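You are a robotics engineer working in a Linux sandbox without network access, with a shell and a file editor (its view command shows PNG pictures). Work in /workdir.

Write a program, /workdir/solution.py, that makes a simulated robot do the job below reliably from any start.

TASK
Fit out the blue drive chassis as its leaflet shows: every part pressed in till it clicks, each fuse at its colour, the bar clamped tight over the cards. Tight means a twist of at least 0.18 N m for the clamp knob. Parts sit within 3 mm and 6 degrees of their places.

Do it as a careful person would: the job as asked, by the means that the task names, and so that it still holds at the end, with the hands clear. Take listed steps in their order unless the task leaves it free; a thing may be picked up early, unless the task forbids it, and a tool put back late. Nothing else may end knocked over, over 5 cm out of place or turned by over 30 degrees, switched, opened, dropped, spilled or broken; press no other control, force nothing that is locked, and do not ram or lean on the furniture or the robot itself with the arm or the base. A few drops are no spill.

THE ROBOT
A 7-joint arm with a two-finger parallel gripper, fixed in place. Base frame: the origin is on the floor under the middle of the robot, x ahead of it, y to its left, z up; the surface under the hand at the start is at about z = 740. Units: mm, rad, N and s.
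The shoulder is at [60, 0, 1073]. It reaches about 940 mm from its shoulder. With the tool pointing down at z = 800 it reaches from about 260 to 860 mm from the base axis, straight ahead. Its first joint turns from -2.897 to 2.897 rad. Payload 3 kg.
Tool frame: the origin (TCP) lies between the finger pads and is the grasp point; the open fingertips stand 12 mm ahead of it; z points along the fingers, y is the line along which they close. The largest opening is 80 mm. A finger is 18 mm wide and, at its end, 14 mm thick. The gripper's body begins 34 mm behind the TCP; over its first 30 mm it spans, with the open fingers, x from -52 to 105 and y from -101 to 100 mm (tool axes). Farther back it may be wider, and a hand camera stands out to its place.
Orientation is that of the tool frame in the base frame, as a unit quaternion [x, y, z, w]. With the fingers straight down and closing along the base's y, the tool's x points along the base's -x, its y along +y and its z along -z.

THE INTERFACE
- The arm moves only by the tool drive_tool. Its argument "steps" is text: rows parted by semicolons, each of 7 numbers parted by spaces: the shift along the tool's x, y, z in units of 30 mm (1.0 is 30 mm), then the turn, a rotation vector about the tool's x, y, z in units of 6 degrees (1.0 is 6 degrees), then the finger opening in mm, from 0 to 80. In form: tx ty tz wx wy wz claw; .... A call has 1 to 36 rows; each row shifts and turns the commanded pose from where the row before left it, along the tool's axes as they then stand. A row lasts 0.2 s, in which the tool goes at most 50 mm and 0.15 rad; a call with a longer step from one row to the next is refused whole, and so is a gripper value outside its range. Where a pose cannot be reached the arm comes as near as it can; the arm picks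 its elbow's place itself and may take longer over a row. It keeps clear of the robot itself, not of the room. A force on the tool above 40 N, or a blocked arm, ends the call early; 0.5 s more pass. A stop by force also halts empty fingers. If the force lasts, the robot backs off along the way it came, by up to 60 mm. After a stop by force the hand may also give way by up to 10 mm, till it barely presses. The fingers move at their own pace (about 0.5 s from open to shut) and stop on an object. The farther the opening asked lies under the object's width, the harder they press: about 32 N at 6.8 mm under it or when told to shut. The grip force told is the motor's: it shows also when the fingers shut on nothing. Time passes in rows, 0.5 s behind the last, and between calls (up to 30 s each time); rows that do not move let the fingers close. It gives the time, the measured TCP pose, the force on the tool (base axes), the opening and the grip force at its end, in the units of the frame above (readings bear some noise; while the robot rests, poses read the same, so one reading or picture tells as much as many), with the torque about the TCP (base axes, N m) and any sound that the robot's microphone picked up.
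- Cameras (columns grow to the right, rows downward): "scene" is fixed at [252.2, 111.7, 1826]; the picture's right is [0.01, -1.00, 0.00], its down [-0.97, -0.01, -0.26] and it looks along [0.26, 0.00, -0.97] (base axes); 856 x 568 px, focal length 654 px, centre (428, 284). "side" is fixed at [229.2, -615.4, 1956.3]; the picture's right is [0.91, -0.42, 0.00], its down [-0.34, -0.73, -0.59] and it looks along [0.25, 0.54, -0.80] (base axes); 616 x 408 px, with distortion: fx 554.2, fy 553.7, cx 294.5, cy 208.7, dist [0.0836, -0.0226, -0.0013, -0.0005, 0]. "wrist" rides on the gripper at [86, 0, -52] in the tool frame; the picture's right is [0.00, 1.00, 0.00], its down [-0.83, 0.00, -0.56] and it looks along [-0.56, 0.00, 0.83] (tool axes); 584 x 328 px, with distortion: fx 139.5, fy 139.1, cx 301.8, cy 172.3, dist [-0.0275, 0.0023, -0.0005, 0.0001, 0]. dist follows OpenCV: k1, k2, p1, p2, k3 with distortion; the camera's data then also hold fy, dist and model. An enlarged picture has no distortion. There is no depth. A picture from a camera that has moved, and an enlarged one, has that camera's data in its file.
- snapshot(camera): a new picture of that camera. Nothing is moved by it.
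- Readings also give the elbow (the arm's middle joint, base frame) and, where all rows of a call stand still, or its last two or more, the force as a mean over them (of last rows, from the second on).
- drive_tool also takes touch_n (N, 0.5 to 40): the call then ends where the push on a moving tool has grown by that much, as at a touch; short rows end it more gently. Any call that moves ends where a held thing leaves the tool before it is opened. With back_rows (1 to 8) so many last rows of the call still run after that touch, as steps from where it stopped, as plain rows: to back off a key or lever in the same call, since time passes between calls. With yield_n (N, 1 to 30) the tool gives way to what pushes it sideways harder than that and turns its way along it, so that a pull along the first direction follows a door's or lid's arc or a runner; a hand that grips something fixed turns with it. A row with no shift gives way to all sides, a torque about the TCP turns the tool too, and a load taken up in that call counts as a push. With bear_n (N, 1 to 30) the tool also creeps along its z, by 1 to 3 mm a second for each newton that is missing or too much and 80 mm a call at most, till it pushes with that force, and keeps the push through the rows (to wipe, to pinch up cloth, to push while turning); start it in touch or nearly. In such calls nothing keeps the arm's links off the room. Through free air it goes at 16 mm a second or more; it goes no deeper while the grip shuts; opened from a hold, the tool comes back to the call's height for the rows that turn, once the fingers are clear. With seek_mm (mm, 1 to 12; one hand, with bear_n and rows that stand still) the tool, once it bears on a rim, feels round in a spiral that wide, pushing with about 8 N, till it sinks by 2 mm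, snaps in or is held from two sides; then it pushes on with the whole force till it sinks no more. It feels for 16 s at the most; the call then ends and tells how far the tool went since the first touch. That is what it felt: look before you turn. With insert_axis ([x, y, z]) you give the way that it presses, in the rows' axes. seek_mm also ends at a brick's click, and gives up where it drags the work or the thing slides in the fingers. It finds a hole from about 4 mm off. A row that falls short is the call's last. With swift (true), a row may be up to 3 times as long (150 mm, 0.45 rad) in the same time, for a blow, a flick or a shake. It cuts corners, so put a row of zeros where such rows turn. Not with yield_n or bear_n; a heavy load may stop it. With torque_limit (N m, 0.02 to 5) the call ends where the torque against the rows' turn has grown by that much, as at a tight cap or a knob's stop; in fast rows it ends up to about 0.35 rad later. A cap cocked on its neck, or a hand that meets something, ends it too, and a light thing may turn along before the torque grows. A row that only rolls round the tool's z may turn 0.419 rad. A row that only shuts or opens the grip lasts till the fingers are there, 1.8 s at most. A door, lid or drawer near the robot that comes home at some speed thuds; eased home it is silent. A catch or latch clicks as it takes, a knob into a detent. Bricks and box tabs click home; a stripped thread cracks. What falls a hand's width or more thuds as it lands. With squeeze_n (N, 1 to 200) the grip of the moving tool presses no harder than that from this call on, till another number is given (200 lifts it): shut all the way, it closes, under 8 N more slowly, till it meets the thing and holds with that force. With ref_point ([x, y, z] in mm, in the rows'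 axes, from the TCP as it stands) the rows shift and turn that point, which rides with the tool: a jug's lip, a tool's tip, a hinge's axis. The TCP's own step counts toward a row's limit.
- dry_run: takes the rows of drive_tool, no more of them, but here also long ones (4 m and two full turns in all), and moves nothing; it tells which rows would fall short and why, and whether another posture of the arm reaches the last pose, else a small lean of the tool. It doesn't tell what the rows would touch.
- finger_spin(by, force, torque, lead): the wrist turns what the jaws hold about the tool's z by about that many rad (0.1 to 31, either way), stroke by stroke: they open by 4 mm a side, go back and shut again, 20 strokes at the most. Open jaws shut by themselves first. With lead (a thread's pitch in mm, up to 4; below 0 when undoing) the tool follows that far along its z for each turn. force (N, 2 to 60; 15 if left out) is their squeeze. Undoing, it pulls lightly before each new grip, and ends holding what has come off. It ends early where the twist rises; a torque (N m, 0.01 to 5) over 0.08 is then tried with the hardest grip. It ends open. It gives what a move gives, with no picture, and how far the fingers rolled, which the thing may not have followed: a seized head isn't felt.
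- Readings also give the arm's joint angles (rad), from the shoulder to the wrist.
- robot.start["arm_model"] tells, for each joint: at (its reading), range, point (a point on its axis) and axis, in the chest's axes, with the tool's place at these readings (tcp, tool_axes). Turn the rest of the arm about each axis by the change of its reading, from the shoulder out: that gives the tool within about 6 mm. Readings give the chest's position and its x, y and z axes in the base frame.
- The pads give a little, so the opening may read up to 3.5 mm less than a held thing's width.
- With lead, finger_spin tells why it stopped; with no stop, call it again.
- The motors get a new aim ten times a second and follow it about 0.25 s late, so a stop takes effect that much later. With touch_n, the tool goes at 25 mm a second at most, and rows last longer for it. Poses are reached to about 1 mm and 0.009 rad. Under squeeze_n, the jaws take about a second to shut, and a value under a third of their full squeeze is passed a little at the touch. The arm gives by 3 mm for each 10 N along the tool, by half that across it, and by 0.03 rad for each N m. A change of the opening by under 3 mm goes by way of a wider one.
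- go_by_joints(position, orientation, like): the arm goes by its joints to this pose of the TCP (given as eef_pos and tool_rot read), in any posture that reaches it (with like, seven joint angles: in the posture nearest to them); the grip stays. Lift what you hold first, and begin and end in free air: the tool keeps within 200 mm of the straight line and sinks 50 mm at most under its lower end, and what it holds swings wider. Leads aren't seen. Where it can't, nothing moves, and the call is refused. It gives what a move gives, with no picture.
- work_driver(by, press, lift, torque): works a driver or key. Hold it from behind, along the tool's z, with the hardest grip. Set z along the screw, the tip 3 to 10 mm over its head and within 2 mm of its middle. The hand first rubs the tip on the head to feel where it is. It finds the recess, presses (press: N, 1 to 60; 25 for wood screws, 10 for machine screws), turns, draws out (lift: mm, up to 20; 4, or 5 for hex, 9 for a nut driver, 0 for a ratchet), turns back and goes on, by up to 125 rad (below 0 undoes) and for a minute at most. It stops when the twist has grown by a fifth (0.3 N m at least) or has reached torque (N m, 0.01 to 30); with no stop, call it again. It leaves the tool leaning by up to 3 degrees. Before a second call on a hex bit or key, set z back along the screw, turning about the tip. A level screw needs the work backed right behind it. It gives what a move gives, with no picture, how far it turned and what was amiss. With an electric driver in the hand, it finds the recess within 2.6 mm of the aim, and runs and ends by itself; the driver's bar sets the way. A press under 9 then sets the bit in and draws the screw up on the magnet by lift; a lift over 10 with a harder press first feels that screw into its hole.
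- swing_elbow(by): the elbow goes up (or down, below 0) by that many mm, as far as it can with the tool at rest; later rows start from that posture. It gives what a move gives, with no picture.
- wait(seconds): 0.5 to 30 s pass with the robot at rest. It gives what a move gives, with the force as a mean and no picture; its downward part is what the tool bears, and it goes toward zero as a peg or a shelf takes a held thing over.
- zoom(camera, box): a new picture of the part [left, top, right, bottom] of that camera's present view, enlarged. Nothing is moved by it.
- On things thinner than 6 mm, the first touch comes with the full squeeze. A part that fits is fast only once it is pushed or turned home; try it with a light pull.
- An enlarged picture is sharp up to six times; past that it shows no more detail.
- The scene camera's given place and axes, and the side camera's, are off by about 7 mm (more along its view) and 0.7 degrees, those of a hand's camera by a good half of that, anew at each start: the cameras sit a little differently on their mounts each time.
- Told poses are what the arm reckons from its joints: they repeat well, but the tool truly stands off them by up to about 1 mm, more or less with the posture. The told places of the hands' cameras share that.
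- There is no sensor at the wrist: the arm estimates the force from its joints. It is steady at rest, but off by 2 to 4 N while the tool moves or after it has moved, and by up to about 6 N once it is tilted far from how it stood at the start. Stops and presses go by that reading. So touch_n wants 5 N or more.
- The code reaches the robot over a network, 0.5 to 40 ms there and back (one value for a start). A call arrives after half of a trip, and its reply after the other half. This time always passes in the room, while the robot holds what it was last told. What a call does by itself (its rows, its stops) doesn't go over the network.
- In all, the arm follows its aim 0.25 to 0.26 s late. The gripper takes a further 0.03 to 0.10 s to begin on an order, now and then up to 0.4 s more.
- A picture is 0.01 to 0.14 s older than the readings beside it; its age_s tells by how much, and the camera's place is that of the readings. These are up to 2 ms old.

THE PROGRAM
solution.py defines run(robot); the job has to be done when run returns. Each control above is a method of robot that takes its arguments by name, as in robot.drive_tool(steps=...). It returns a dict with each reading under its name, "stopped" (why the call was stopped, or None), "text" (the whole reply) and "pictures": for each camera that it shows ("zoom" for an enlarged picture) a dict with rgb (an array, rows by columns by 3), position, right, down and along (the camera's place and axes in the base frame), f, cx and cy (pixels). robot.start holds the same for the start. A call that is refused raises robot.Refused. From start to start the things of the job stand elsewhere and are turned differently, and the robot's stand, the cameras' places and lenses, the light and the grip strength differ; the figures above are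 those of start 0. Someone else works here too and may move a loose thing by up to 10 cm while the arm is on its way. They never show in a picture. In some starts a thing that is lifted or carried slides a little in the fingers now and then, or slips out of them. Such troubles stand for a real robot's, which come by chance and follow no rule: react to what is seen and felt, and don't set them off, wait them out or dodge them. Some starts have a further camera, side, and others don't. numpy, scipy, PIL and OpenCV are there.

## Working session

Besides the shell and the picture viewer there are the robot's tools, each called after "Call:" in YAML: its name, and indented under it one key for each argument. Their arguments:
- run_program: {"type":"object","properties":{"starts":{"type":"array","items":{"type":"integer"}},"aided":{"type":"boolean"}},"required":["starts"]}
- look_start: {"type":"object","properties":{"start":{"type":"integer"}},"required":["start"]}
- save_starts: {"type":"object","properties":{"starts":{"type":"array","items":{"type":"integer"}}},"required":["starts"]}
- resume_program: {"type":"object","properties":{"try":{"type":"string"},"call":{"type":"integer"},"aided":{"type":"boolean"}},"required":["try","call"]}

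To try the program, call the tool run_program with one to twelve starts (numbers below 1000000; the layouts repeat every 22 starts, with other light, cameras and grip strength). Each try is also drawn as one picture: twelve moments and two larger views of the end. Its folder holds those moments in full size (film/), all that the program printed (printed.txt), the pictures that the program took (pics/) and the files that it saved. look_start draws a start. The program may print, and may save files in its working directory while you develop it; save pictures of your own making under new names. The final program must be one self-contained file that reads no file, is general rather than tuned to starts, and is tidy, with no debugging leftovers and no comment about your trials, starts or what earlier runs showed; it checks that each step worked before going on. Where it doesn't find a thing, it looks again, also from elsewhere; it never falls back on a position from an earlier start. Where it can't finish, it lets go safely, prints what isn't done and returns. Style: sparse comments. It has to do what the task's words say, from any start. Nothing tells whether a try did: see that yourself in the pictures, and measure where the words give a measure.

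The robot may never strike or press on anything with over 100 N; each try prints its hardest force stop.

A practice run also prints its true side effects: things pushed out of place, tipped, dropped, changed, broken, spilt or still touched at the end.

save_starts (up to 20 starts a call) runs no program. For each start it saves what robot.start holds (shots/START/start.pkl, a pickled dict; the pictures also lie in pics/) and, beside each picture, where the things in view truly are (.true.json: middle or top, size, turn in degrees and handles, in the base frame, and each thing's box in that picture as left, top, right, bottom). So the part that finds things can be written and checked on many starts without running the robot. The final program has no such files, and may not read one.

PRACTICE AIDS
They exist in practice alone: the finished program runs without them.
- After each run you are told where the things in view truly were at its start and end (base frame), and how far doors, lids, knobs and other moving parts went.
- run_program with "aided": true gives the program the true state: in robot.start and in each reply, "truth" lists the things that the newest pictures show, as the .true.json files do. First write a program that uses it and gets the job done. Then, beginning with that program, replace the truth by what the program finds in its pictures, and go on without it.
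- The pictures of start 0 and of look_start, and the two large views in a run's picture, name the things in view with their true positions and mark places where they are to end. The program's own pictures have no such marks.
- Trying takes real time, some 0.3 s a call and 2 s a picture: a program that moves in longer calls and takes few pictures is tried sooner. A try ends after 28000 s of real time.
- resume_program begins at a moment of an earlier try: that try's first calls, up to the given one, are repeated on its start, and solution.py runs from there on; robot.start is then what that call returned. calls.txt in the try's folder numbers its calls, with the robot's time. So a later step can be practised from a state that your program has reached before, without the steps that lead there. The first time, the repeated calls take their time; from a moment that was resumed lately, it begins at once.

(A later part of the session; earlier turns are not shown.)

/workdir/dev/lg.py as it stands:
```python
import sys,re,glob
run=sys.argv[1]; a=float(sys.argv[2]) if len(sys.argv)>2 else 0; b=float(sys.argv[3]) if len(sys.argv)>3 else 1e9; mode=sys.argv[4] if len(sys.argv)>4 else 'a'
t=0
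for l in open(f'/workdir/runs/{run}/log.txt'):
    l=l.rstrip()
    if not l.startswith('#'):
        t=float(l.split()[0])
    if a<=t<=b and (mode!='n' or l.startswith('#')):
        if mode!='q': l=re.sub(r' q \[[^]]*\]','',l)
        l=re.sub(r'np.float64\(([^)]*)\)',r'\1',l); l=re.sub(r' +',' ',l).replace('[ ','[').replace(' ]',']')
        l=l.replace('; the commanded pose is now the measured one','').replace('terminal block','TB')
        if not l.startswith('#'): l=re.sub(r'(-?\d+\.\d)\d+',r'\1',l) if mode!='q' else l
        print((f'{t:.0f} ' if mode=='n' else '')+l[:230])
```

View /workdir/pics/a.png

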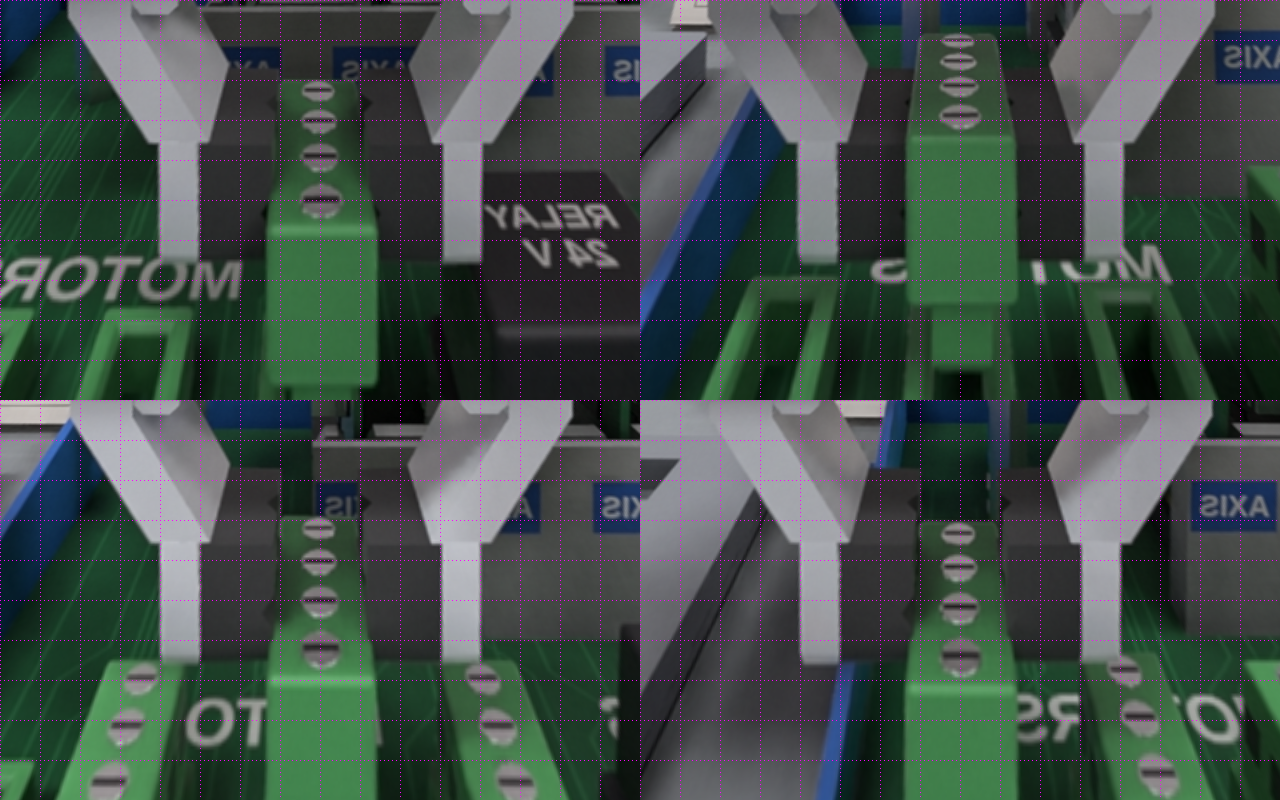

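```bash
cd /workdir; ls runs/019_start42; sed -n 1,5p runs/019_start42/calls.txt | cut -c1-300; python3 dev/lg.py 019_start42 840 895 q | grep -v "^#" | sed 's/ err.* q / q /' | cut -c1-200; python3 dev/lg.py 019_start42 2125 2160 q | grep -v "^#" | sed 's/ Tz.* q / q /' | cut -c1-200; ls runs/019_start42/pics | sed -n 290,312p
```

```text
calls.txt
film
film.png
log.txt
pics
printed.txt
solution.py
state.pkl
1 5.0 s drive_tool
2 5.0 s zoom
3 9.0 s drive_tool
4 9.1 s zoom
5 13.5 s drive_tool
840.8 [-58.27 -101.58 70.38] tilt [-0.14 -5.53] yaw 0.2 q [-0.377, 0.546, 0.309, 2.11, -0.363, 0.431, 0.201]
842.1 [-56.38 -102.99 67.18] tilt [0.19 0.09] yaw 0.3 q [-0.384, 0.579, 0.33, 2.032, -0.323, 0.579, 0.162]
842.9 [-56.38 -102.19 66.98] tilt [0.19 -0.03] yaw 0.3 q [-0.382, 0.579, 0.328, 2.032, -0.325, 0.578, 0.164]
844.2 [-56. -101.99 53.88] tilt [0.08 -0.03] yaw 0.4 q [-0.37, 0.611, 0.314, 2.023, -0.337, 0.557, 0.173] heard: snap
845.3 [-56.37 -101.98 69.48] tilt [0.19 -0.03] yaw 0.4 q [-0.38, 0.574, 0.328, 2.033, -0.318, 0.581, 0.161]
847.6 [-56.43 -101.87 99.78] tilt [0.19 -0.03] yaw 0.3 q [-0.398, 0.51, 0.353, 2.046, -0.283, 0.632, 0.138]
851.0 [158.15 -272.87 59.66] tilt [16.1 -19.56] yaw 40.6 q [-0.586, 1.316, 0.588, 0.874, -0.223, 0.815, -1.047]
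851.9 [159.23 -274.08 46.36] tilt [16.1 -19.56] yaw 40.6 q [-0.571, 1.356, 0.583, 0.826, -0.222, 0.82, -1.058]
853.2 [159.2 -273.79 26.96] tilt [16.1 -19.56] yaw 40.6 q [-0.552, 1.408, 0.576, 0.77, -0.218, 0.82, -1.073]
854.3 [159.1 -273.79 26.76] tilt [16.1 -19.56] yaw 40.6 q [-0.552, 1.408, 0.576, 0.771, -0.218, 0.82, -1.073]
855.9 [159.33 -273.88 47.56] tilt [16.1 -19.56] yaw 40.6 q [-0.569, 1.353, 0.579, 0.829, -0.216, 0.822, -1.059]
859.9 [-240.14 -191.43 48.81] tilt [24.62 0.14] yaw 90.3 q [-1.527, 0.684, 0.984, 2.496, -0.41, 0.525, -1.784]
860.7 [-240.35 -191.54 38.31] tilt [24.95 0.45] yaw 90.2 q [-1.496, 0.707, 0.946, 2.482, -0.422, 0.517, -1.782]
861.4 [-240.35 -191.64 38.11] tilt [24.95 0.45] yaw 90.2 q [-1.496, 0.707, 0.944, 2.48, -0.424, 0.517, -1.782]
862.1 [-238.86 -191.74 36.51] tilt [24.95 0.45] yaw 90.2 q [-1.489, 0.712, 0.939, 2.475, -0.424, 0.517, -1.78]
862.9 [-239.85 -190.84 37.31] tilt [24.95 0.45] yaw 90.2 q [-1.491, 0.709, 0.942, 2.48, -0.424, 0.515, -1.778]
864.0 [-239.77 -190.65 26.21] tilt [24.95 0.45] yaw 90.2 q [-1.459, 0.73, 0.902, 2.471, -0.443, 0.494, -1.775]
865.1 [-239.77 -190.75 25.91] tilt [24.95 0.49] yaw 90.4 q [-1.459, 0.731, 0.902, 2.47, -0.443, 0.496, -1.775]
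866.7 [-239.93 -191.03 50.91] tilt [24.95 0.45] yaw 90.2 q [-1.532, 0.684, 0.993, 2.492, -0.4, 0.541, -1.787]
868.7 [-232.48 -104.34 196.74] tilt [-0.04 0.25] yaw 90.1 q [-2.145, 0.335, 2.033, 2.623, -0.459, 0.73, -1.307]
869.7 [-232.38 -104.44 196.74] tilt [-0.04 0.25] yaw 90.1 q [-2.232, 0.29, 2.124, 2.628, -0.382, 0.709, -1.363] out of reach, approached as far as the arm can: row 1
871.5 [-301.08 -211.84 159.81] tilt [-0.04 0.25] yaw 90.1 q [-2.489, 0.37, 2.009, 2.768, -0.595, 0.627, -1.522]
872.5 [-301.08 -211.64 159.61] tilt [-0.04 0.25] yaw 90.1 q [-2.562, 0.326, 2.094, 2.775, -0.517, 0.6, -1.578] out of reach, approached as far as the arm can: row 1
875.9 [-260.95 -128.35 160.2] tilt [0.08 0.32] yaw 0.1 q [-2.424, 0.209, 2.232, 2.733, -0.311, 0.564, 0.084]
879.8 [-261.05 -128.45 160.2] tilt [0.08 0.32] yaw 0.1 q [-2.424, 0.209, 2.232, 2.733, -0.311, 0.564, 0.082] out of reach, approached as far as the arm can: row 1
883.4 [-240.13 -190.43 55.81] tilt [0.13 -0.4] yaw -89.6 q [-2.464, -0.429, 2.347, 2.562, 0.885, 0.398, 0.653]
884.2 [-241.25 -189.34 41.71] tilt [-0.12 -0.16] yaw -89.2 q [-2.438, -0.503, 2.344, 2.536, 1.007, 0.419, 0.565]
884.9 [-240.25 -189.63 42.61] tilt [-0.12 -0.16] yaw -89.2 q [-2.436, -0.503, 2.34, 2.534, 1.004, 0.421, 0.569]
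885.8 [-240.66 -190.04 32.41] tilt [-0.12 -0.16] yaw -89.2 q [-2.421, -0.559, 2.337, 2.513, 1.094, 0.442, 0.506]
887.0 [-240.66 -190.04 32.51] tilt [-0.12 -0.16] yaw -89.2 q [-2.421, -0.559, 2.337, 2.513, 1.094, 0.442, 0.506]
888.5 [-239.93 -189.83 53.91] tilt [-0.2 -0.24] yaw -89.2 q [-2.34, -0.506, 2.243, 2.543, 1.007, 0.463, 0.572]
893.3 [-57.17 -74.79 67.86] tilt [-0.04 0.31] yaw -0.0 q [-2.403, -0.733, 2.393, 1.997, 0.761, 0.721, -0.487]
894.2 [-56.28 -74.89 56.26] tilt [0.42 0.66] yaw -0.1 q [-2.4, -0.773, 2.389, 1.977, 0.808, 0.735, -0.515]
894.9 [-56.48 -74.59 56.56] tilt [0.42 0.66] yaw -0.0 q [-2.4, -0.771, 2.389, 1.977, 0.808, 0.733, -0.515]
2127.0 [54.5 -178. 273.06] tilt [-0.03 -0.39] yaw 30.0 err [-0.19 0.11 -0.31] F [-0.2, -0.2, -1.6] q [-2.719, -0.703, 2.354, 1.401, 0.51, 1.236, -0.932] stops so far: 9, the hardest at 40 N
2131.5 [54.6 -177.7 273.26] tilt [-0.03 -0.39] yaw 30.0 err [-0.02 0.37 -0.] F [-0.3, 0.2, -1.8] q [-2.793, -0.66, 2.47, 1.407, 0.422, 1.211, -0.89] out of reach, approached as far as the arm can: row
2139.6 [44.75 -112.57 150.73] tilt [0.17 -0.84] yaw 177.5 err [0.08 0.17 -1.16] F [0.1, 1.2, -1.5] q [-0.801, 0.948, 0.984, 1.562, -0.859, 1.094, -2.705] stops so far: 9, the hardest at 40 N
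2140.4 [44.13 -111.28 138.03] tilt [0.17 -0.84] yaw 177.0 err [0.67 0.59 0.08] F [0.8, 0.0, -1.4] q [-0.792, 0.96, 0.969, 1.567, -0.869, 1.073, -2.688] stops so far: 9, the hardest at 40 N
2141.2 [43.13 -112.58 138.33] tilt [0.17 -0.95] yaw 177.0 err [0.07 -0.35 0.42] F [0.9, 0.1, -1.4] q [-0.796, 0.958, 0.969, 1.571, -0.869, 1.072, -2.69] stops so far: 9, the hardest at 40 N
2141.9 [43.12 -112.18 137.03] tilt [0.17 -0.84] yaw 177.0 err [-0.14 -0.37 -0.65] F [0.9, 0.4, -1.4] q [-0.796, 0.96, 0.969, 1.571, -0.869, 1.07, -2.69] stops so far: 9, the hardest at 40 N
2143.2 [43.4 -111.79 121.03] tilt [0.17 -0.84] yaw 177.0 err [0.14 0. -0.45] F [0.4, -0.1, -0.7] q [-0.782, 0.981, 0.948, 1.567, -0.883, 1.049, -2.683] stops so far: 9, the hardest at 40 N
2144.4 [43.6 -112.99 121.03] tilt [0.17 -0.84] yaw 176.8 err [0.34 -1.2 -0.45] F [0.8, -2.9, -0.8] q [-0.782, 0.981, 0.946, 1.567, -0.885, 1.049, -2.681] stops so far: 9, the hardest at 40 N
2145.8 [41.92 -112.88 132.14] tilt [0.17 -0.72] yaw 176.4 err [-1.34 -1.09 -14.35] F [-3.8, -0.6, -4.7] q [-0.791, 0.96, 0.955, 1.574, -0.864, 1.061, -2.683] stops so far: 10, the hardest at 40 N stop
2147.7 [42.12 -112.78 132.44] tilt [0.74 -0.74] yaw 176.4 err [0.2 0.1 0.3] F [2.1, 1.7, -3.0] q [-0.204, 0.67, 0.173, 1.627, -0.124, 0.841, -3.065] out of reach, approached as far as the arm can: row
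2148.8 [42.87 -113.76 165.74] tilt [0.27 -1.19] yaw 176.4 err [277.06 56.24 125.46] F [1.4, -0.4, -0.4] q [-0.211, 0.618, 0.182, 1.625, -0.126, 0.888, -3.067] stops so far: 10, the hardest at 40 N sto
2150.7 [-29.02 -69.75 296.32] tilt [-0.01 -0.28] yaw 150.1 err [-0.79 0.01 -0.44] F [-0.1, 0.6, -1.0] q [-0.147, 0.246, 0.168, 1.836, -0.047, 1.056, -2.58] stops so far: 10, the hardest at 40 N
2152.7 [-3.41 -162.58 259.94] tilt [0.06 0.03] yaw 120.1 err [0.12 0.27 -0.47] F [0.2, 0.1, -1.3] q [-0.188, 0.377, 0.061, 1.737, -0.024, 1.028, -2.215] stops so far: 10, the hardest at 40 N
2156.1 [-10.78 -71.98 260.59] tilt [0.08 -0.36] yaw 30.1 err [-0.15 -0.78 0.18] F [0.9, 0.5, -2.5] q [0.082, 0.335, -0.086, 1.801, 0.035, 0.998, -0.545] stops so far: 10, the hardest at 40 N
2159.0 [42.24 -112.27 148.24] tilt [0.07 -0.26] yaw 72.0 err [0.74 -0.07 -0.06] F [-0.6, 0.7, -0.9] q [-0.072, 0.642, 0.023, 1.616, -0.014, 0.878, -1.304] stops so far: 10, the hardest at 40 N
2159.8 [42.04 -111.87 148.24] tilt [0.07 -0.26] yaw 72.0 err [0.73 0.31 -0.08] F [-0.4, 0.8, -1.4] q [-0.072, 0.641, 0.023, 1.618, -0.016, 0.878, -1.304] stops so far: 10, the hardest at 40 N
249_zoom.png
252_zoom.json
252_zoom.png
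257_zoom.json
257_zoom.png
259_zoom.json
259_zoom.png
266_zoom.json
266_zoom.png
268_zoom.json
268_zoom.png
270_zoom.json
270_zoom.png
272_zoom.json
272_zoom.png
278_zoom.json
278_zoom.png
280_zoom.json
280_zoom.png
295_zoom.json
295_zoom.png
301_zoom.json
301_zoom.png
```

```bash
cd /workdir; python3 dev/lg.py 019_start34 800 1010 n | grep -v "spots" | cut -c1-190; python3 dev/lg.py 019_start34 835 885 q | grep -v "^#" | sed 's/ Tz [-0-9.]* / /' | cut -c1-210
```

```text
801 # in hand 137 TB [0.61 0.02 9.33 0.09 -1.93 -0.04] merit 0.81 moved 9.9
801 # deliver -0.14 True [-56.5 -102. 42.] 0.0 3.47
803 # in hand 138 TB [0.05 0.03 -0.02 0.11 -0.16 -0.02] merit 0.91 moved 0.09
803 # chassis [0.24 -0.49 0.31 0.01 0.02 -0.01] 0.83
810 # pushed to 7.25 False
812 # seen 139 TB [-0.09 -0.59 2.69 -0.05 0.14 0.17] 0.89
815 # pressed 0.42 True
816 # DONE TB 126.73
816 # plan TB [-217.92 -152.94 18.58] cost 0.25 home True tilt 0.98 opening 25.0 [-0. 0. 5.6]
821 # sight 140 TB [-0.62 0.47 0.03 0.49 0.06 0.29] 132 0.93
826 # in hand 141 TB [0.04 0.1 -0.34 -0.2 -0.85 0.06] merit 0.82 moved 0.76
826 # deliver -2.69 True [-56.5 -75. 42.] 0.0 1.18
829 # in hand 142 TB [0.1 -0.03 -0.15 -0.14 -0.58 0.06] merit 0.92 moved 0.39
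829 # chassis [0.45 -0.41 0.4 0.07 -0.01 -0.] 0.83
832 # pushed to 6.68 False
834 # seen 143 TB [-0.19 -0.42 2.37 -0.02 0.25 0.07] 0.88
837 # pressed 0.39 True
838 # DONE TB 130.57
838 # plan TB [68.37 -180.05 16.18] cost 34.75 home True tilt 10.0 opening 25.41 [-7.06 0. 7.63]
843 # TROUBLE the arm was stopped in row 10: the force on the tool passed its limit at 40 N (the readings are from after the stop)
843 # plan TB [68.37 -180.05 16.18] cost 34.75 home True tilt 10.0 opening 25.41 [-7.06 0. 7.63]
850 # TROUBLE the arm was stopped in row 31: the force on the tool passed its limit at 40 N (the readings are from after the stop)
850 # plan TB [68.37 -180.05 16.18] cost 38.75 home True tilt 10.0 opening 25.41 [-7.06 0. 7.63]
858 # TROUBLE the arm was stopped in row 31: the force on the tool passed its limit at 40 N (the readings are from after the stop)
858 # plan TB [68.37 -180.05 16.18] cost 38.75 home True tilt 10.0 opening 25.41 [-7.06 0. 7.63]
866 # TROUBLE the arm was stopped in row 31: the force on the tool passed its limit at 40 N (the readings are from after the stop)
866 # plan TB [68.37 -180.05 16.18] cost 42.75 home True tilt 10.0 opening 25.41 [-7.06 0. 7.63]
874 # TROUBLE the arm was stopped in row 31: the force on the tool passed its limit at 40 N (the readings are from after the stop)
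874 # plan TB [68.37 -180.05 16.18] cost 42.75 home True tilt 10.0 opening 25.41 [-7.06 0. 7.63]
882 # TROUBLE the arm was stopped in row 32: the force on the tool passed its limit at 44 N (the readings are from after the stop)
882 # plan TB [68.37 -180.05 16.18] cost 13.63 home True tilt 29.55 opening 44.62 [0. 6.19 -1.74]
900 # sight 144 TB [0.01 -0.45 0.77 0.46 -0.54 -0.35] 199 0.45
904 # in hand 145 TB [-0.02 0.08 0.21 0.07 -0.56 -0.04] merit 0.35 moved 0.39
908 # set down 0.44
911 # TROUBLE the TB did not sit in the fingers as expected
919 # examine [68.27 -180.98 16.26] [('TB', 0.99, 0.2)] [146, 147, 148]
919 # found TB [66.46 -182.66 7.42] up [0.01 1. -0.01] yaw -15.21 merit 0.99
919 # plan TB [66.46 -182.66 7.42] cost 39.86 home False tilt 15.59 opening 39.62 [0. 7.73 -7.33]
929 # sight 149 TB [-0.14 0.08 -0.37 -0.42 0.28 -0.12] 139 0.89
935 # in hand 150 TB [0.12 -0.01 0.45 0.22 -0.93 -0.18] merit 0.83 moved 0.84
935 # deliver 32.2 False [-230.65 -190. 8.43] 84.0 9.67
941 # in hand 151 TB [0.06 0.02 -0.04 0.22 0.19 -0.17] merit 0.89 moved 0.2
943 # set down 0.34
952 # confirm TB [-239.62 -189.11 6.98] 1.15
952 # found TB [-239.97 -188.66 6.65] up [-0.01 1. 0.03] yaw 91.46 merit 1.15
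952 # plan TB [-239.97 -188.66 6.65] cost 26.07 home False tilt 48.27 opening 42.9 [0. 10.78 -2.78]
957 # sight 155 TB [-0.42 -0.04 -0.03 0.06 -0.42 0.09] 131 0.92
962 # in hand 156 TB [-0.13 0.01 -0.97 0.02 1.56 -0.03] merit 0.95 moved 1.38
962 # deliver 15.83 False [-240. -189.18 28.2] 5.0 36.79
967 # in hand 157 TB [-0.1 0.01 0.08 0.02 -0.75 -0.01] merit 0.96 moved 0.48
971 # set down 0.68
983 # confirm TB [-240.4 -190.86 18.85] -0.16
983 # examine [-240.4 -190.86 18.85] [('TB', 0.13, 0.23)] [158, 160, 159]
998 # examine [-243.4 -160.86 15.27] [('green fuse', 0.3, 0.07), ('TB', 1.06, 0.35)] [158, 160, 159]
998 # found TB [-241.49 -156.36 6.99] up [-0.01 1. 0.01] yaw -179.75 merit 1.06
998 # plan TB [-241.49 -156.36 6.99] cost 34.89 home False tilt 0.53 opening 42.9 [0. 7. -9.4]
1004 # sight 165 TB [-0.9 0.12 -0.16 -0.25 0.29 0.17] 172 0.84
1008 # in hand 166 TB [0.12 0.05 0.53 0.01 -0.54 0.02] merit 0.84 moved 0.71
1008 # deliver 31.5 False [-230.6 -190. 6.5] 90.0 0.61
835.5 [-56.63 -74.72 67.29] tilt [0.03 0.4] yaw 0.0 err [-0.13 0.28 0.29] F [0.0, -1.1, -1.1] w 0.0 33.9 q [-0.452, 0.691, 0.625, 1.983, -0.632, 0.679, 0.578]
836.8 [-56.72 -74.84 54.49] tilt [0.03 0.28] yaw -0.1 err [-0.17 0.06 4.89] F [-4.2, -0.1, 11.8] w 0.0 34.3 q [-0.449, 0.723, 0.618, 1.974, -0.668, 0.663, 0.6] heard: snap
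837.9 [-56.33 -75.22 69.09] tilt [0.03 0.4] yaw 0.0 err [0.21 -0.31 -0.51] F [0.8, -0.4, -0.7] w 0.0 34.2 q [-0.464, 0.693, 0.637, 1.981, -0.641, 0.686, 0.581]
840.3 [-56.52 -75.29 157.39] tilt [0.03 0.4] yaw 0.0 err [0.02 -0.39 -0.54] F [-0.6, -0.2, -0.5] w 0.0 34.0 q [-0.571, 0.527, 0.778, 2.004, -0.503, 0.819, 0.497]
842.7 [61.51 -180.42 88.96] tilt [0.43 -9.57] yaw 0.6 err [0.2 -0.34 31.03] F [1.2, -0.5, -0.1] w 25.0 0.0 q [-0.515, 0.85, 0.581, 1.651, -0.668, 0.667, 0.368] stops so far: 1, the hardest at 40 N stopped in ro
850.5 [61.8 -180.02 89.76] tilt [0.06 -9.7] yaw -179.7 err [0.5 0.06 31.83] F [-0.6, 0.4, 0.8] w 25.0 0.0 q [-0.778, 1.072, 0.962, 1.609, -1.105, 0.878, -2.578] stops so far: 2, the hardest at 40 N stopped in r
858.5 [61.81 -180.12 89.36] tilt [-0.31 -9.81] yaw 0.0 err [0.5 -0.04 31.43] F [-1.0, -1.1, 1.0] w 25.0 0.0 q [-0.475, 0.831, 0.532, 1.656, -0.632, 0.648, 0.365] stops so far: 3, the hardest at 40 N stopped in 
866.5 [63.71 -181.02 88.86] tilt [0.64 -9.93] yaw -179.6 err [2.4 -0.94 30.94] F [0.3, -0.5, 1.2] w 25.0 0.1 q [-0.775, 1.07, 0.951, 1.606, -1.089, 0.862, -2.594] stops so far: 4, the hardest at 40 N stopped in
874.4 [60.9 -179.02 89.26] tilt [-0.05 -10.04] yaw 0.4 err [-0.4 1.06 31.33] F [-0.2, -0.4, -0.5] w 25.0 0.1 q [-0.473, 0.824, 0.527, 1.667, -0.625, 0.635, 0.358] stops so far: 5, the hardest at 40 N stopped in
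882.4 [63.21 -178.03 86.96] tilt [3.09 -10.36] yaw -179.2 err [1.9 2.05 29.03] F [-0.6, 0.1, -1.3] w 25.0 0.1 q [-0.789, 1.079, 0.955, 1.614, -1.063, 0.829, -2.621] stops so far: 6, the hardest at 44 N stopped 
```

View /workdir/runs/019_start34/film.png

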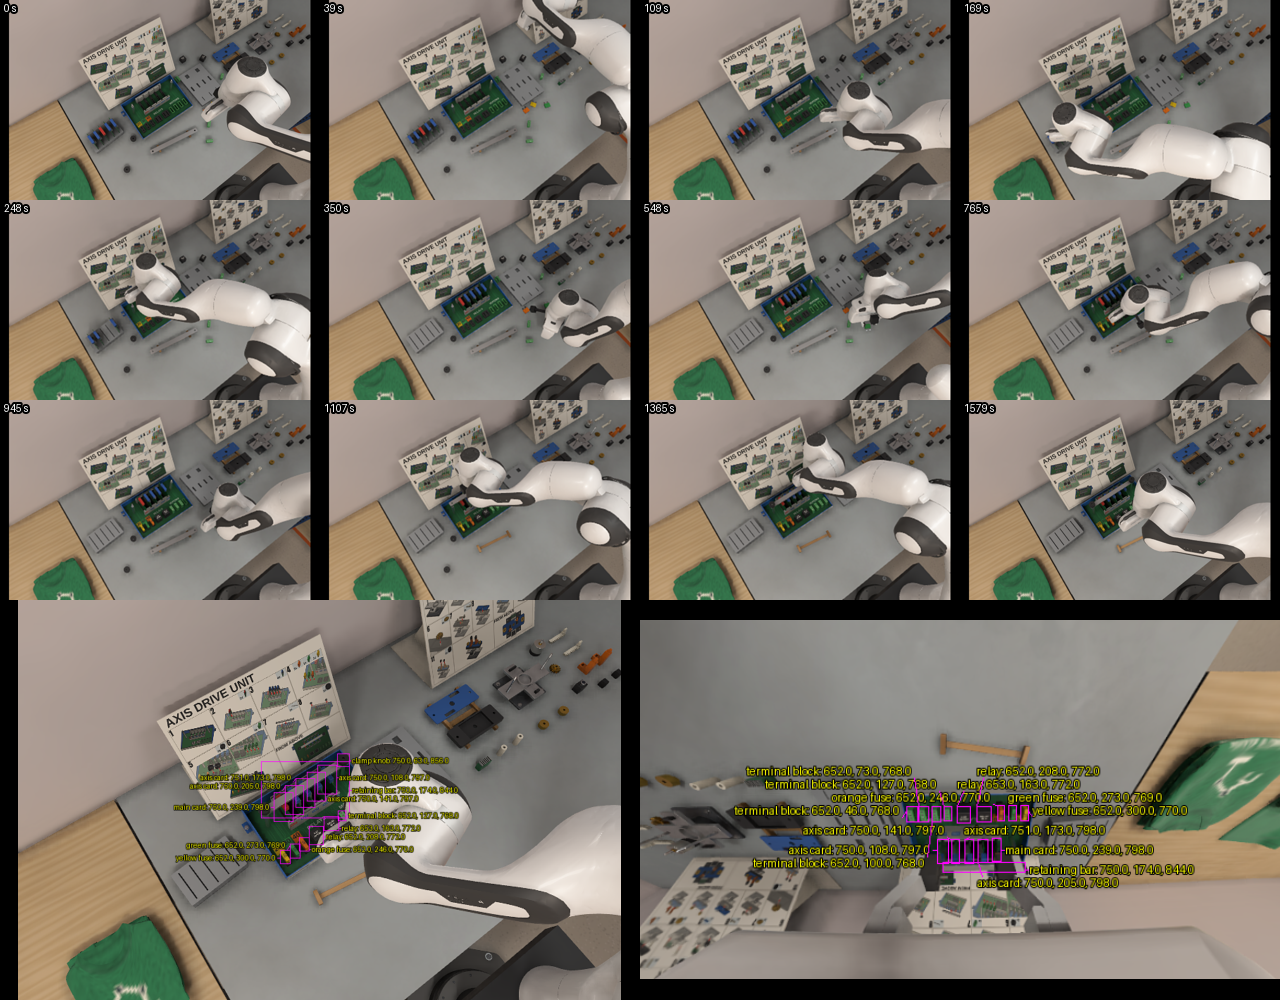

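```bash
cd /workdir; python3 dev/lg.py 019_start34 960 976 a | cut -c1-190;  python3 dev/lg.py 019_start34 1008 1100 n | cut -c1-170; python3 dev/lg.py 019_start34 340 560 n | grep -v "spots\|chassis" | cut -c1-170
```

```text
960.1 [-233.8 -188.9 17.5] tilt [-1.1 48.0] yaw 0.6 err [-0.1 -0.1 -0.0] F [-0.9, -1.8, -1.0] Tz 0.0 w 30.1 44.4 stops so far: 6, the hardest at 44 N
961.6 [-234.1 -188.9 39.0] tilt [-1.1 48.0] yaw 0.6 err [-0.4 -0.1 0.2] F [0.5, -2.2, -1.4] Tz -0.1 w 30.1 43.8 stops so far: 6, the hardest at 44 N
# in hand 156 TB [-0.13 0.01 -0.97 0.02 1.56 -0.03] merit 0.95 moved 1.38
# deliver 15.83 False [-240. -189.18 28.2] 5.0 36.79
967.0 [-240.0 -199.1 46.7] tilt [36.6 -0.1] yaw 89.7 err [-0.0 0.5 0.2] F [1.2, -1.1, -2.6] Tz 0.1 w 30.1 43.9 stops so far: 6, the hardest at 44 N
# in hand 157 TB [-0.1 0.01 0.08 0.02 -0.75 -0.01] merit 0.96 moved 0.48
967.8 [-239.2 -199.7 36.3] tilt [36.0 -0.1] yaw 89.9 err [0.7 0.0 -0.2] F [2.6, -0.6, -3.1] Tz 0.2 w 30.1 44.2 stops so far: 6, the hardest at 44 N
968.5 [-240.2 -199.8 36.3] tilt [36.0 -0.2] yaw 89.7 err [0.2 -0.0 -0.3] F [1.2, -0.5, -1.8] Tz 0.3 w 30.1 43.9 stops so far: 6, the hardest at 44 N
969.9 [-240.4 -200.6 25.4] tilt [36.0 -0.2] yaw 89.7 err [0.0 -0.8 0.7] F [1.1, -0.5, -1.6] Tz 0.1 w 30.1 44.0 stops so far: 6, the hardest at 44 N stopped in row 3: the force on the tool ch
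970.6 [-240.4 -200.6 25.3] tilt [36.1 -0.1] yaw 89.8 err [0.0 -0.8 0.6] F [1.2, 0.3, 1.0] Tz 0.1 w 30.1 43.8 stops so far: 6, the hardest at 44 N
# set down 0.68
971.8 [-240.3 -200.6 24.1] tilt [35.9 -0.1] yaw 89.8 err [0.1 -0.8 -0.5] F [0.7, -1.4, -1.5] Tz 0.0 w 41.0 0.1 stops so far: 6, the hardest at 44 N
973.3 [-240.5 -200.6 51.6] tilt [35.9 -0.1] yaw 89.8 err [-0.0 -0.8 -0.6] F [1.2, -1.7, -2.1] Tz 0.1 w 41.0 0.1 stops so far: 6, the hardest at 44 N
975.3 [-232.2 -103.9 194.9] tilt [-0. 0.1] yaw 89.7 err [0.3 0.0 -0.9] F [0.6, 1.6, -1.6] Tz 0.0 w 80.0 0.2 stops so far: 6, the hardest at 44 N
1008 # in hand 166 TB [0.12 0.05 0.53 0.01 -0.54 0.02] merit 0.84 moved 0.71
1008 # deliver 31.5 False [-230.6 -190. 6.5] 90.0 0.61
1012 # in hand 167 TB [0.21 -0.02 0.08 -0.03 -1.01 -0.01] merit 0.82 moved 0.44
1015 # set down 1.09
1027 # confirm TB [-240.12 -189.89 6.42] 1.13
1027 # found TB [-240.77 -189.43 6.83] up [-0. 1. 0.04] yaw 90.05 merit 1.13
1027 # plan TB [-240.77 -189.43 6.83] cost 27.14 home False tilt 52.89 opening 42.9 [0. 11.88 0.59]
1033 # sight 171 TB [-0.38 0.02 -0.27 0.19 0. 0.09] 131 0.93
1038 # in hand 172 TB [-2.79 0.13 0.58 -0.05 2.05 0.06] merit 0.93 moved 2.75
1038 # deliver 11.23 False [-240. -189.59 28.13] 2.5 34.72
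1044 # in hand 173 TB [-0.09 -0.02 -0.22 -0.05 0.25 0.03] merit 0.96 moved 0.27
1046 # set down 1.01
1058 # confirm TB [-240.03 -190.66 18.87] 0.11
1058 # examine [-240.03 -190.66 18.87] [('TB', 1.1, 0.46)] [174, 175, 176]
1058 # found TB [-241.08 -192.62 18.59] up [0.01 0. 1.] yaw -0.28 merit 1.1
1058 # plan TB [-241.08 -192.62 18.59] cost 0.07 home True tilt 0.53 opening 25.0 [-0. 0. 5.6]
1069 # sight 177 TB [-0.44 0.36 0.02 -0.27 0.24 -0.13] 132 0.89
1075 # in hand 178 TB [0.05 0.07 0.6 -0.1 0.04 0.01] merit 0.8 moved 0.63
1075 # deliver -2.71 True [-56.5 -129. 42.] 0.0 0.11
1082 # in hand 179 TB [0.1 0.03 -0.17 -0.02 0.07 0.03] merit 0.86 moved 0.24
1082 # chassis [0.01 -0.49 0.33 0.01 -0.01 0.03] 0.76
1083 # pushed to 7.37 False
1085 # seen 180 TB [-0.19 -0.46 2.4 0.05 0.12 -0.68] 0.89
1089 # pressed 0.56 True
1090 # DONE TB 163.62
1090 # plan bar [-187.13 35.3 16.31] cost 1.39 home True tilt 0.0 opening 32.79 [-0. 0. 1.]
1096 # sight 181 bar [-0.17 -1. -0.04 0.01 0.3 -0.06] 150 0.78
343 # in hand 64 yellow fuse [-0.14 -0.34 0.31 -0.22 1.39 0.06] merit 0.82 moved 0.91
343 # deliver 31.88 False [-264.62 -249.31 4.45] 90.0 1.47
350 # in hand 65 yellow fuse [0.04 0.06 0.21 -0.06 -0.43 -0.04] merit 0.83 moved 0.29
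358 # set down 1.18
375 # confirm yellow fuse [-269.37 -239.81 5.12] 0.77
375 # found yellow fuse [-270.79 -239.52 5.] up [0. 1. 0.01] yaw 30.11 merit 0.77
375 # plan yellow fuse [-270.79 -239.52 5.] cost 24.21 home False tilt 49.19 opening 40.8 [0. 10.78 -4.13]
379 # sight 69 yellow fuse [-0.33 0.03 -0.28 0.02 -0.32 0.03] 98 0.89
383 # in hand 70 yellow fuse [0.8 0.02 -1.19 0. -4.96 0.] merit 0.55 moved 2.45
383 # deliver 10.76 False [-23.87 -205.52 39.34] 4.91 30.18
387 # TROUBLE the yellow fuse slipped out of the fingers
393 # confirm yellow fuse [-195.39 -230.44 14.73] -0.98
393 # examine [-195.39 -230.44 14.73] [('yellow fuse', -0.54, 0.47)] [71, 72, 73]
411 # examine [-270.39 -224.44 11.72] [('yellow fuse', 0.79, 0.2)] [78, 73, 79]
411 # found yellow fuse [-271.13 -222.47 4.86] up [0.01 1. -0.01] yaw 46.19 merit 0.79
411 # plan yellow fuse [-271.13 -222.47 4.86] cost 25.92 home False tilt 45.58 opening 40.8 [0. 11.31 -7.92]
417 # sight 80 yellow fuse [-0.48 -0.04 0.14 0. -0.14 -0.01] 98 0.91
422 # in hand 81 yellow fuse [-1.05 0.06 -1.72 -0.1 5.42 0.07] merit 0.57 moved 2.97
422 # deliver 33.13 False [-260.74 -235.35 6.67] 84.0 33.84
425 # in hand 82 yellow fuse [0.07 0.06 -0.05 -0.03 -0.2 0.05] merit 0.8 moved 0.14
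430 # set down 2.08
439 # confirm yellow fuse [-269.96 -230.23 7.08] 0.75
439 # found yellow fuse [-271.01 -228.65 4.91] up [-0. 1. -0.03] yaw 60.92 merit 0.75
439 # plan yellow fuse [-271.01 -228.65 4.91] cost 24.94 home False tilt 46.7 opening 40.8 [0. 11.31 -5.09]
443 # sight 86 yellow fuse [-0.25 -0.06 -0.14 -0.09 0.03 -0.03] 98 0.88
447 # in hand 87 yellow fuse [1.09 0.04 -0.84 0.01 -6.25 -0.02] merit 0.59 moved 2.54
447 # deliver 11.6 False [-23.83 -324.75 39.3] 9.09 29.41
453 # in hand 88 yellow fuse [1.74 0.05 3.1 -0.03 0.51 0.02] merit 0.78 moved 3.7
453 # deliver 11.23 False [-23.87 -204.03 39.48] 8.91 30.1
462 # in hand 89 yellow fuse [0.12 0. 0.16 -0.03 0.2 0.03] merit 0.87 moved 0.27
464 # set down 0.98
475 # confirm yellow fuse [-23.95 -205.32 29.07] 0.14
475 # examine [-23.95 -205.32 29.07] [('yellow fuse', 0.93, 0.38)] [90, 91, 92]
475 # found yellow fuse [-23.49 -211.02 28.18] up [-0.08 0.31 0.95] yaw 1.97 merit 0.93
475 # plan yellow fuse [-23.49 -211.02 28.18] cost 3.96 home True tilt 0.0 opening 27.35 [-0. 0. -1.75]
487 # sight 93 yellow fuse [-0.17 0.27 0.02 0.42 -0.13 0.26] 104 0.94
492 # in hand 94 yellow fuse [0.01 0. -0.3 0.01 0.61 -0.] merit 0.72 moved 0.53
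492 # deliver 0.01 True [-56.5 125. 45.4] 0.0 0.76
499 # in hand 95 yellow fuse [-0. 0.17 -0.21 0.01 -0.65 0.05] merit 0.73 moved 0.49
506 # pushed to 0.85 True
509 # DONE yellow fuse 93.08
509 # plan green fuse [-193.81 -299.69 5.18] cost 23.93 home False tilt 21.2 opening 40.8 [0. 10.88 -5.68]
516 # sight 96 green fuse [0.77 -0.09 0.36 0.62 0.02 0.07] 100 0.76
521 # in hand 97 green fuse [0.61 -0.07 0.03 -0.09 -2.61 0.07] merit 0.83 moved 0.96
521 # deliver 32.58 False [-260.69 -235.38 4.45] 90.0 22.24
528 # TROUBLE the green fuse slipped out of the fingers
538 # confirm green fuse [-270.38 -228.64 4.46] -0.14
538 # examine [-270.38 -228.64 4.46] [('green fuse', 0.63, 0.22)] [98, 99, 100]
538 # found green fuse [-277.61 -224.57 5.26] up [0. 1. 0.03] yaw 64.94 merit 0.63
538 # plan green fuse [-277.61 -224.57 5.26] cost 21.0 home False tilt 28.11 opening 40.8 [0. 10.39 -4.75]
548 # sight 101 green fuse [0.68 -0.18 0.53 1. -0. 0.01] 96 0.95
552 # in hand 102 green fuse [0.43 0.03 0.39 -0.06 -0.77 0.03] merit 0.88 moved 0.64
552 # deliver 14.1 False [-23.86 -250.23 39.44] 13.09 47.47
558 # in hand 103 green fuse [0.42 -0.02 -0.25 0.02 -0.4 -0.] merit 0.82 moved 0.47
```

```bash
cd /workdir; python3 dev/lg.py 019_start27 270 480 n | grep -v "spots\|chassis" | cut -c1-170; python3 dev/lg.py 019_start27 1060 1330 n | grep -v "spots" | cut -c1-170; grep "passed its limit" runs/019_start27/log.txt | cut -c1-200
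```

```text
276 # sight 59 axis card [1.16 1.19 -0.28 -0.92 0.22 -0.22] 222 0.84
282 # in hand 60 axis card [0.08 0.33 0.58 -0.47 -0.6 -0.21] merit 0.8 moved 1.57
282 # deliver 1.38 True [41.5 32. 99.] 0.0 0.7
296 # in hand 61 axis card [0.11 -0.11 0.03 0.04 0.13 -0.02] merit 0.77 moved 0.35
304 # pushed to 2.52 False
305 # sought to 0.87 True
307 # DONE axis card 78.46
307 # plan axis card [-106.99 222.51 80.76] cost 0.48 home True tilt 0.0 opening 24.53 [-0. 0. -3.15]
316 # sight 62 axis card [0.65 -0.43 -0.08 0.22 -0.09 0.23] 158 0.85
322 # in hand 63 axis card [-1.2 0.06 -0.51 -0.36 -0.73 0.04] merit 0.61 moved 2.4
322 # deliver 0.41 True [41.5 0. 99.] 0.0 0.77
326 # in hand 64 axis card [0.01 -0.22 0.22 -0.34 0.6 0.13] merit 0.68 moved 1.01
334 # pushed to 1.61 True
337 # DONE axis card 82.92
337 # plan axis card [-62.31 300.21 80.98] cost 5.48 home True tilt 7.52 opening 52.0 [-0. -2.6 -2.35]
343 # sight 65 axis card [2.59 -0.53 -0.11 0.69 0.03 0.1] 272 0.84
349 # in hand 66 axis card [0.21 -0.02 0.94 0.03 0.23 0.08] merit 0.79 moved 1.07
349 # deliver 1.65 True [41.5 -32. 99.] 0.0 5.24
354 # in hand 67 axis card [0.88 0.1 8.04 0.12 -0.52 -0.06] merit 0.69 moved 8.21
354 # deliver 1.59 True [41.5 -32. 99.] 0.0 4.72
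357 # in hand 68 axis card [0.09 -0.03 0.03 -0.05 -0.12 0.08] merit 0.78 moved 0.15
361 # TROUBLE the axis card slipped out of the fingers
368 # confirm axis card [42.42 -31.69 97.91] 0.57
368 # found axis card [43.31 -33.08 96.37] up [-0.04 0.01 1.] yaw 0.39 merit 0.57
372 # pressed 2.53 False
376 # pressed 2.12 False
381 # pressed 2.19 False
382 # seen 72 axis card [0.07 -0.49 6.78 -0.18 0.03 0.] 0.72
390 # confirm axis card [43.31 -33.08 96.37] 0.5
390 # found axis card [42.86 -31.46 95.92] up [-0.04 -0.02 1.] yaw -0.46 merit 0.5
390 # plan axis card [42.86 -31.46 95.92] cost 1.51 home True tilt 2.53 opening 17.8 [-0. 0. -2.15]
395 # sight 76 axis card [-0.53 -0.6 -0.02 0.42 -0.09 0.23] 157 0.82
400 # in hand 77 axis card [-0.13 -0.37 -0.84 0.06 -0.27 -0.04] merit 0.68 moved 1.2
400 # deliver 0.0 True [41.5 -32. 99.] 0.0 0.32
402 # in hand 78 axis card [-0.15 0.07 -0.28 0.03 -1.32 0.] merit 0.7 moved 2.19
408 # pushed to 4.42 False
414 # sought to 3.07 True
416 # DONE axis card 90.77
416 # plan axis card [-46.77 326.24 80.84] cost 7.77 home True tilt 17.75 opening 52.0 [-0. -1.81 -2.39]
421 # sight 79 axis card [2.07 -1. -0.3 0.4 -0.05 -0.49] 270 0.88
427 # in hand 80 axis card [0.28 -0.07 0.45 0.31 0.36 -0.31] merit 0.81 moved 1.22
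427 # deliver 3.77 True [41.5 -64. 99.] 0.0 15.52
431 # in hand 81 axis card [0.19 0.16 -0.16 0.17 0.54 -0.05] merit 0.73 moved 1.01
438 # pushed to 1.77 False
440 # sought to -0.67 True
442 # DONE axis card 91.97
442 # plan yellow fuse [-99.72 -264.9 27.93] cost 0.37 home True tilt 1.51 opening 20.9 [-0. 0. -5.75]
452 # sight 82 yellow fuse [-0.35 0.93 0.04 -0.06 0.18 -0.76] 72 0.86
457 # in hand 83 yellow fuse [-0.05 -0.22 -0.38 0.08 -0.47 -0.04] merit 0.79 moved 0.6
457 # deliver 0.09 True [-56.5 125. 45.4] 0.0 0.78
460 # in hand 84 yellow fuse [-0.01 0.21 -0.16 -0.02 -0.72 0.05] merit 0.79 moved 0.5
468 # pushed to 1.11 True
471 # DONE yellow fuse 95.04
471 # plan green fuse [-224.37 -174.79 4.18] cost 35.72 home False tilt 0.94 opening 40.8 [-0. -9. -10.75]
476 # sight 85 green fuse [1.6 0.03 -0.36 0.7 0.21 0.15] 126 0.9
1061 # sight 173 TB [-1.12 -1.93 -0.09 0.15 0.01 0.02] 134 0.92
1065 # in hand 174 TB [-0.04 -0.16 -0.05 0.17 0.6 -0.13] merit 0.85 moved 0.47
1065 # deliver -2.7 True [-56.5 -75. 42.] 0.0 0.31
1068 # in hand 175 TB [0.05 0.1 -0.21 0.09 -0.13 -0.05] merit 0.89 moved 0.28
1068 # chassis [-0.33 -1.42 0.02 0.01 -0.11 -0.08] 0.79
1073 # pushed to 10.8 False
1090 # sought to 19.94 False
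1091 # deliver -2.7 True [-56.5 -75. 42.] 0.0 0.3
1093 # in hand 176 TB [-1.1 0.08 -1.39 -0.03 -0.56 -0.] merit 0.71 moved 2.1
1093 # chassis [-0.35 -1.4 0.31 0.03 -0.1 -0.09] 0.79
1097 # pushed to 10.8 False
1114 # sought to 20.86 False
1114 # TROUBLE the TB did not go in
1114 # deliver 9.0 False [-240. -180. 28.] 0.0 0.5
1119 # in hand 177 TB [0.02 0.01 0.1 -0.08 0.24 0.02] merit 0.87 moved 0.23
1121 # set down -0.09
1129 # examine [-239.8 -180.4 17.71] [('TB', 1.09, 0.42)] [178, 179, 180]
1129 # found TB [-241.95 -179.26 17.89] up [0.01 -0.01 1.] yaw 0.57 merit 1.09
1129 # plan TB [-241.95 -179.26 17.89] cost 0.14 home True tilt 0.98 opening 25.0 [-0. 0. 5.6]
1136 # sight 181 TB [0.45 -1.24 -0.06 0.24 0.04 -0.24] 134 0.91
1141 # in hand 182 TB [-0.15 -0.18 -0.46 0.21 0.87 -0.14] merit 0.89 moved 0.83
1141 # deliver 9.0 False [-240. -180. 28.] 0.0 1.12
1142 # in hand 183 TB [-0.06 0. 0.06 0.16 0.36 -0.08] merit 0.89 moved 0.22
1147 # set down 0.51
1157 # confirm TB [-239.88 -179.02 18.25] 1.09
1157 # found TB [-240.12 -177.89 17.94] up [0.01 -0.01 1.] yaw -0.12 merit 1.09
1157 # plan TB [-240.12 -177.89 17.94] cost 0.09 home True tilt 0.87 opening 25.0 [-0. 0. 5.6]
1169 # sight 187 TB [0.99 -0.38 -0.11 -0. -0.11 0.11] 134 0.88
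1173 # in hand 188 TB [0.08 0.14 1.33 -0.09 -1.26 0.07] merit 0.72 moved 1.76
1173 # deliver -2.69 True [-56.5 -75. 42.] 0.0 1.26
1180 # in hand 189 TB [0.07 -0.04 -0.13 -0.07 -0.19 -0.01] merit 0.81 moved 0.2
1180 # chassis [-0.2 -1.36 0.1 0. -0.1 -0.09] 0.8
1186 # pushed to 10.9 False
1203 # sought to 18.86 False
1204 # deliver -2.68 True [-56.5 -75. 42.] 0.0 1.45
1206 # in hand 190 TB [0.07 -0.26 -0.21 0.05 -0.46 -0.07] merit 0.79 moved 0.48
1206 # chassis [-0.12 -1.41 0.17 0.01 -0.09 -0.08] 0.8
1210 # pushed to 11.0 False
1227 # sought to 18.91 False
1228 # TROUBLE the TB did not go in
1228 # deliver 9.0 False [-240. -180. 28.] 0.0 1.91
1232 # in hand 191 TB [0.01 -0.01 -0.18 -0.04 0.45 0.01] merit 0.77 moved 0.39
1235 # set down 0.12
1244 # examine [-240.05 -179.51 17.84] [('TB', 1.09, 0.43)] [192, 193, 194]
1244 # found TB [-244.14 -178.67 17.94] up [0.01 -0.01 1.] yaw 0.93 merit 1.09
1244 # plan TB [-244.14 -178.67 17.94] cost 0.11 home True tilt 0.65 opening 25.0 [-0. 0. 5.6]
1256 # sight 195 TB [1. -0.27 -0.09 0.02 -0.06 0.1] 134 0.87
1261 # in hand 196 TB [0.13 0.13 1.06 -0.11 -0.79 0.03] merit 0.81 moved 1.32
1261 # deliver -2.7 True [-56.5 -75. 42.] 0.0 0.77
1268 # in hand 197 TB [0.08 -0.04 -0.15 -0.02 -0.08 -0.01] merit 0.82 moved 0.19
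1268 # chassis [-0.37 -1.41 0.33 0.05 -0.1 -0.09] 0.81
1271 # pushed to 7.62 False
1273 # seen 198 TB [0.13 -0.63 0.5 0.05 -0.19 -0.05] 0.81
1276 # pressed -2.52 True
1277 # DONE TB 201.17
1313 # examine [135. -118. 30.15] [('green fuse', 0.12, 0.15), ('TB', -0.31, 0.04)] [210, 212, 211]
1313 # examine [138. -85. 33.86] [('green fuse', -0.35, 0.06), ('TB', -0.35, 0.05)] [210, 212, 211]
1325 # examine [-141. -433. 12.26] [('green fuse', 0.29, 0.35), ('TB', 0.22, 0.08)] [213, 214, 215]
826.5 [-53.92 -47.73  58.76] tilt [0.53 1.75] yaw 0.0 err [ 5.91  4.29 22.6 ] F [-1.3, 0.8, 6.7] Tz 0.05 w 12.2 37.0 q [0.377, 0.661, -0.012, 1.845, 0.047, 0.661, 0.325] stops so far: 1, the hardest a
841.6 [-54.61 -47.53  58.46] tilt [0.19 1.52] yaw 0.1 err [ 4.56  4.59 20.86] F [-0.9, 0.1, 6.6] Tz 0.12 w 12.2 37.5 q [0.382, 0.66, -0.017, 1.85, 0.038, 0.656, 0.332] stops so far: 2, the hardest at 
1072.4 [-54.94 -75.72  66.98] tilt [ 0.18 -0.55] yaw -0.7 err [ 5.85  1.15 22.98] F [-1.0, 0.5, 5.6] Tz 0.08 w 11.9 37.3 q [0.169, 0.618, 0.159, 1.923, -0.159, 0.604, 0.436] stops so far: 3, the harde
1096.1 [-57.24 -75.71  66.97] tilt [ 0.41 -0.09] yaw -0.1 err [ 2.23  0.84 18.55] F [-1.0, 0.6, 5.2] Tz 0.02 w 11.9 36.9 q [0.173, 0.614, 0.155, 1.927, -0.141, 0.609, 0.414] stops so far: 4, the harde
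1185.6 [-53.14 -75.63  67.08] tilt [0.08 0.83] yaw -0.5 err [ 8.06  2.83 24.82] F [1.6, 2.8, 5.8] Tz 0.17 w 11.9 36.7 q [0.145, 0.632, 0.183, 1.894, -0.168, 0.648, 0.433] stops so far: 5, the hardest 
1209.8 [-53.13 -74.63  67.08] tilt [-0.04  1.29] yaw 0.1 err [ 4.26  2.76 19.7 ] F [-1.0, 0.7, 3.8] Tz 0.01 w 11.9 36.9 q [0.159, 0.632, 0.173, 1.887, -0.155, 0.66, 0.417] stops so far: 6, the hardest
```

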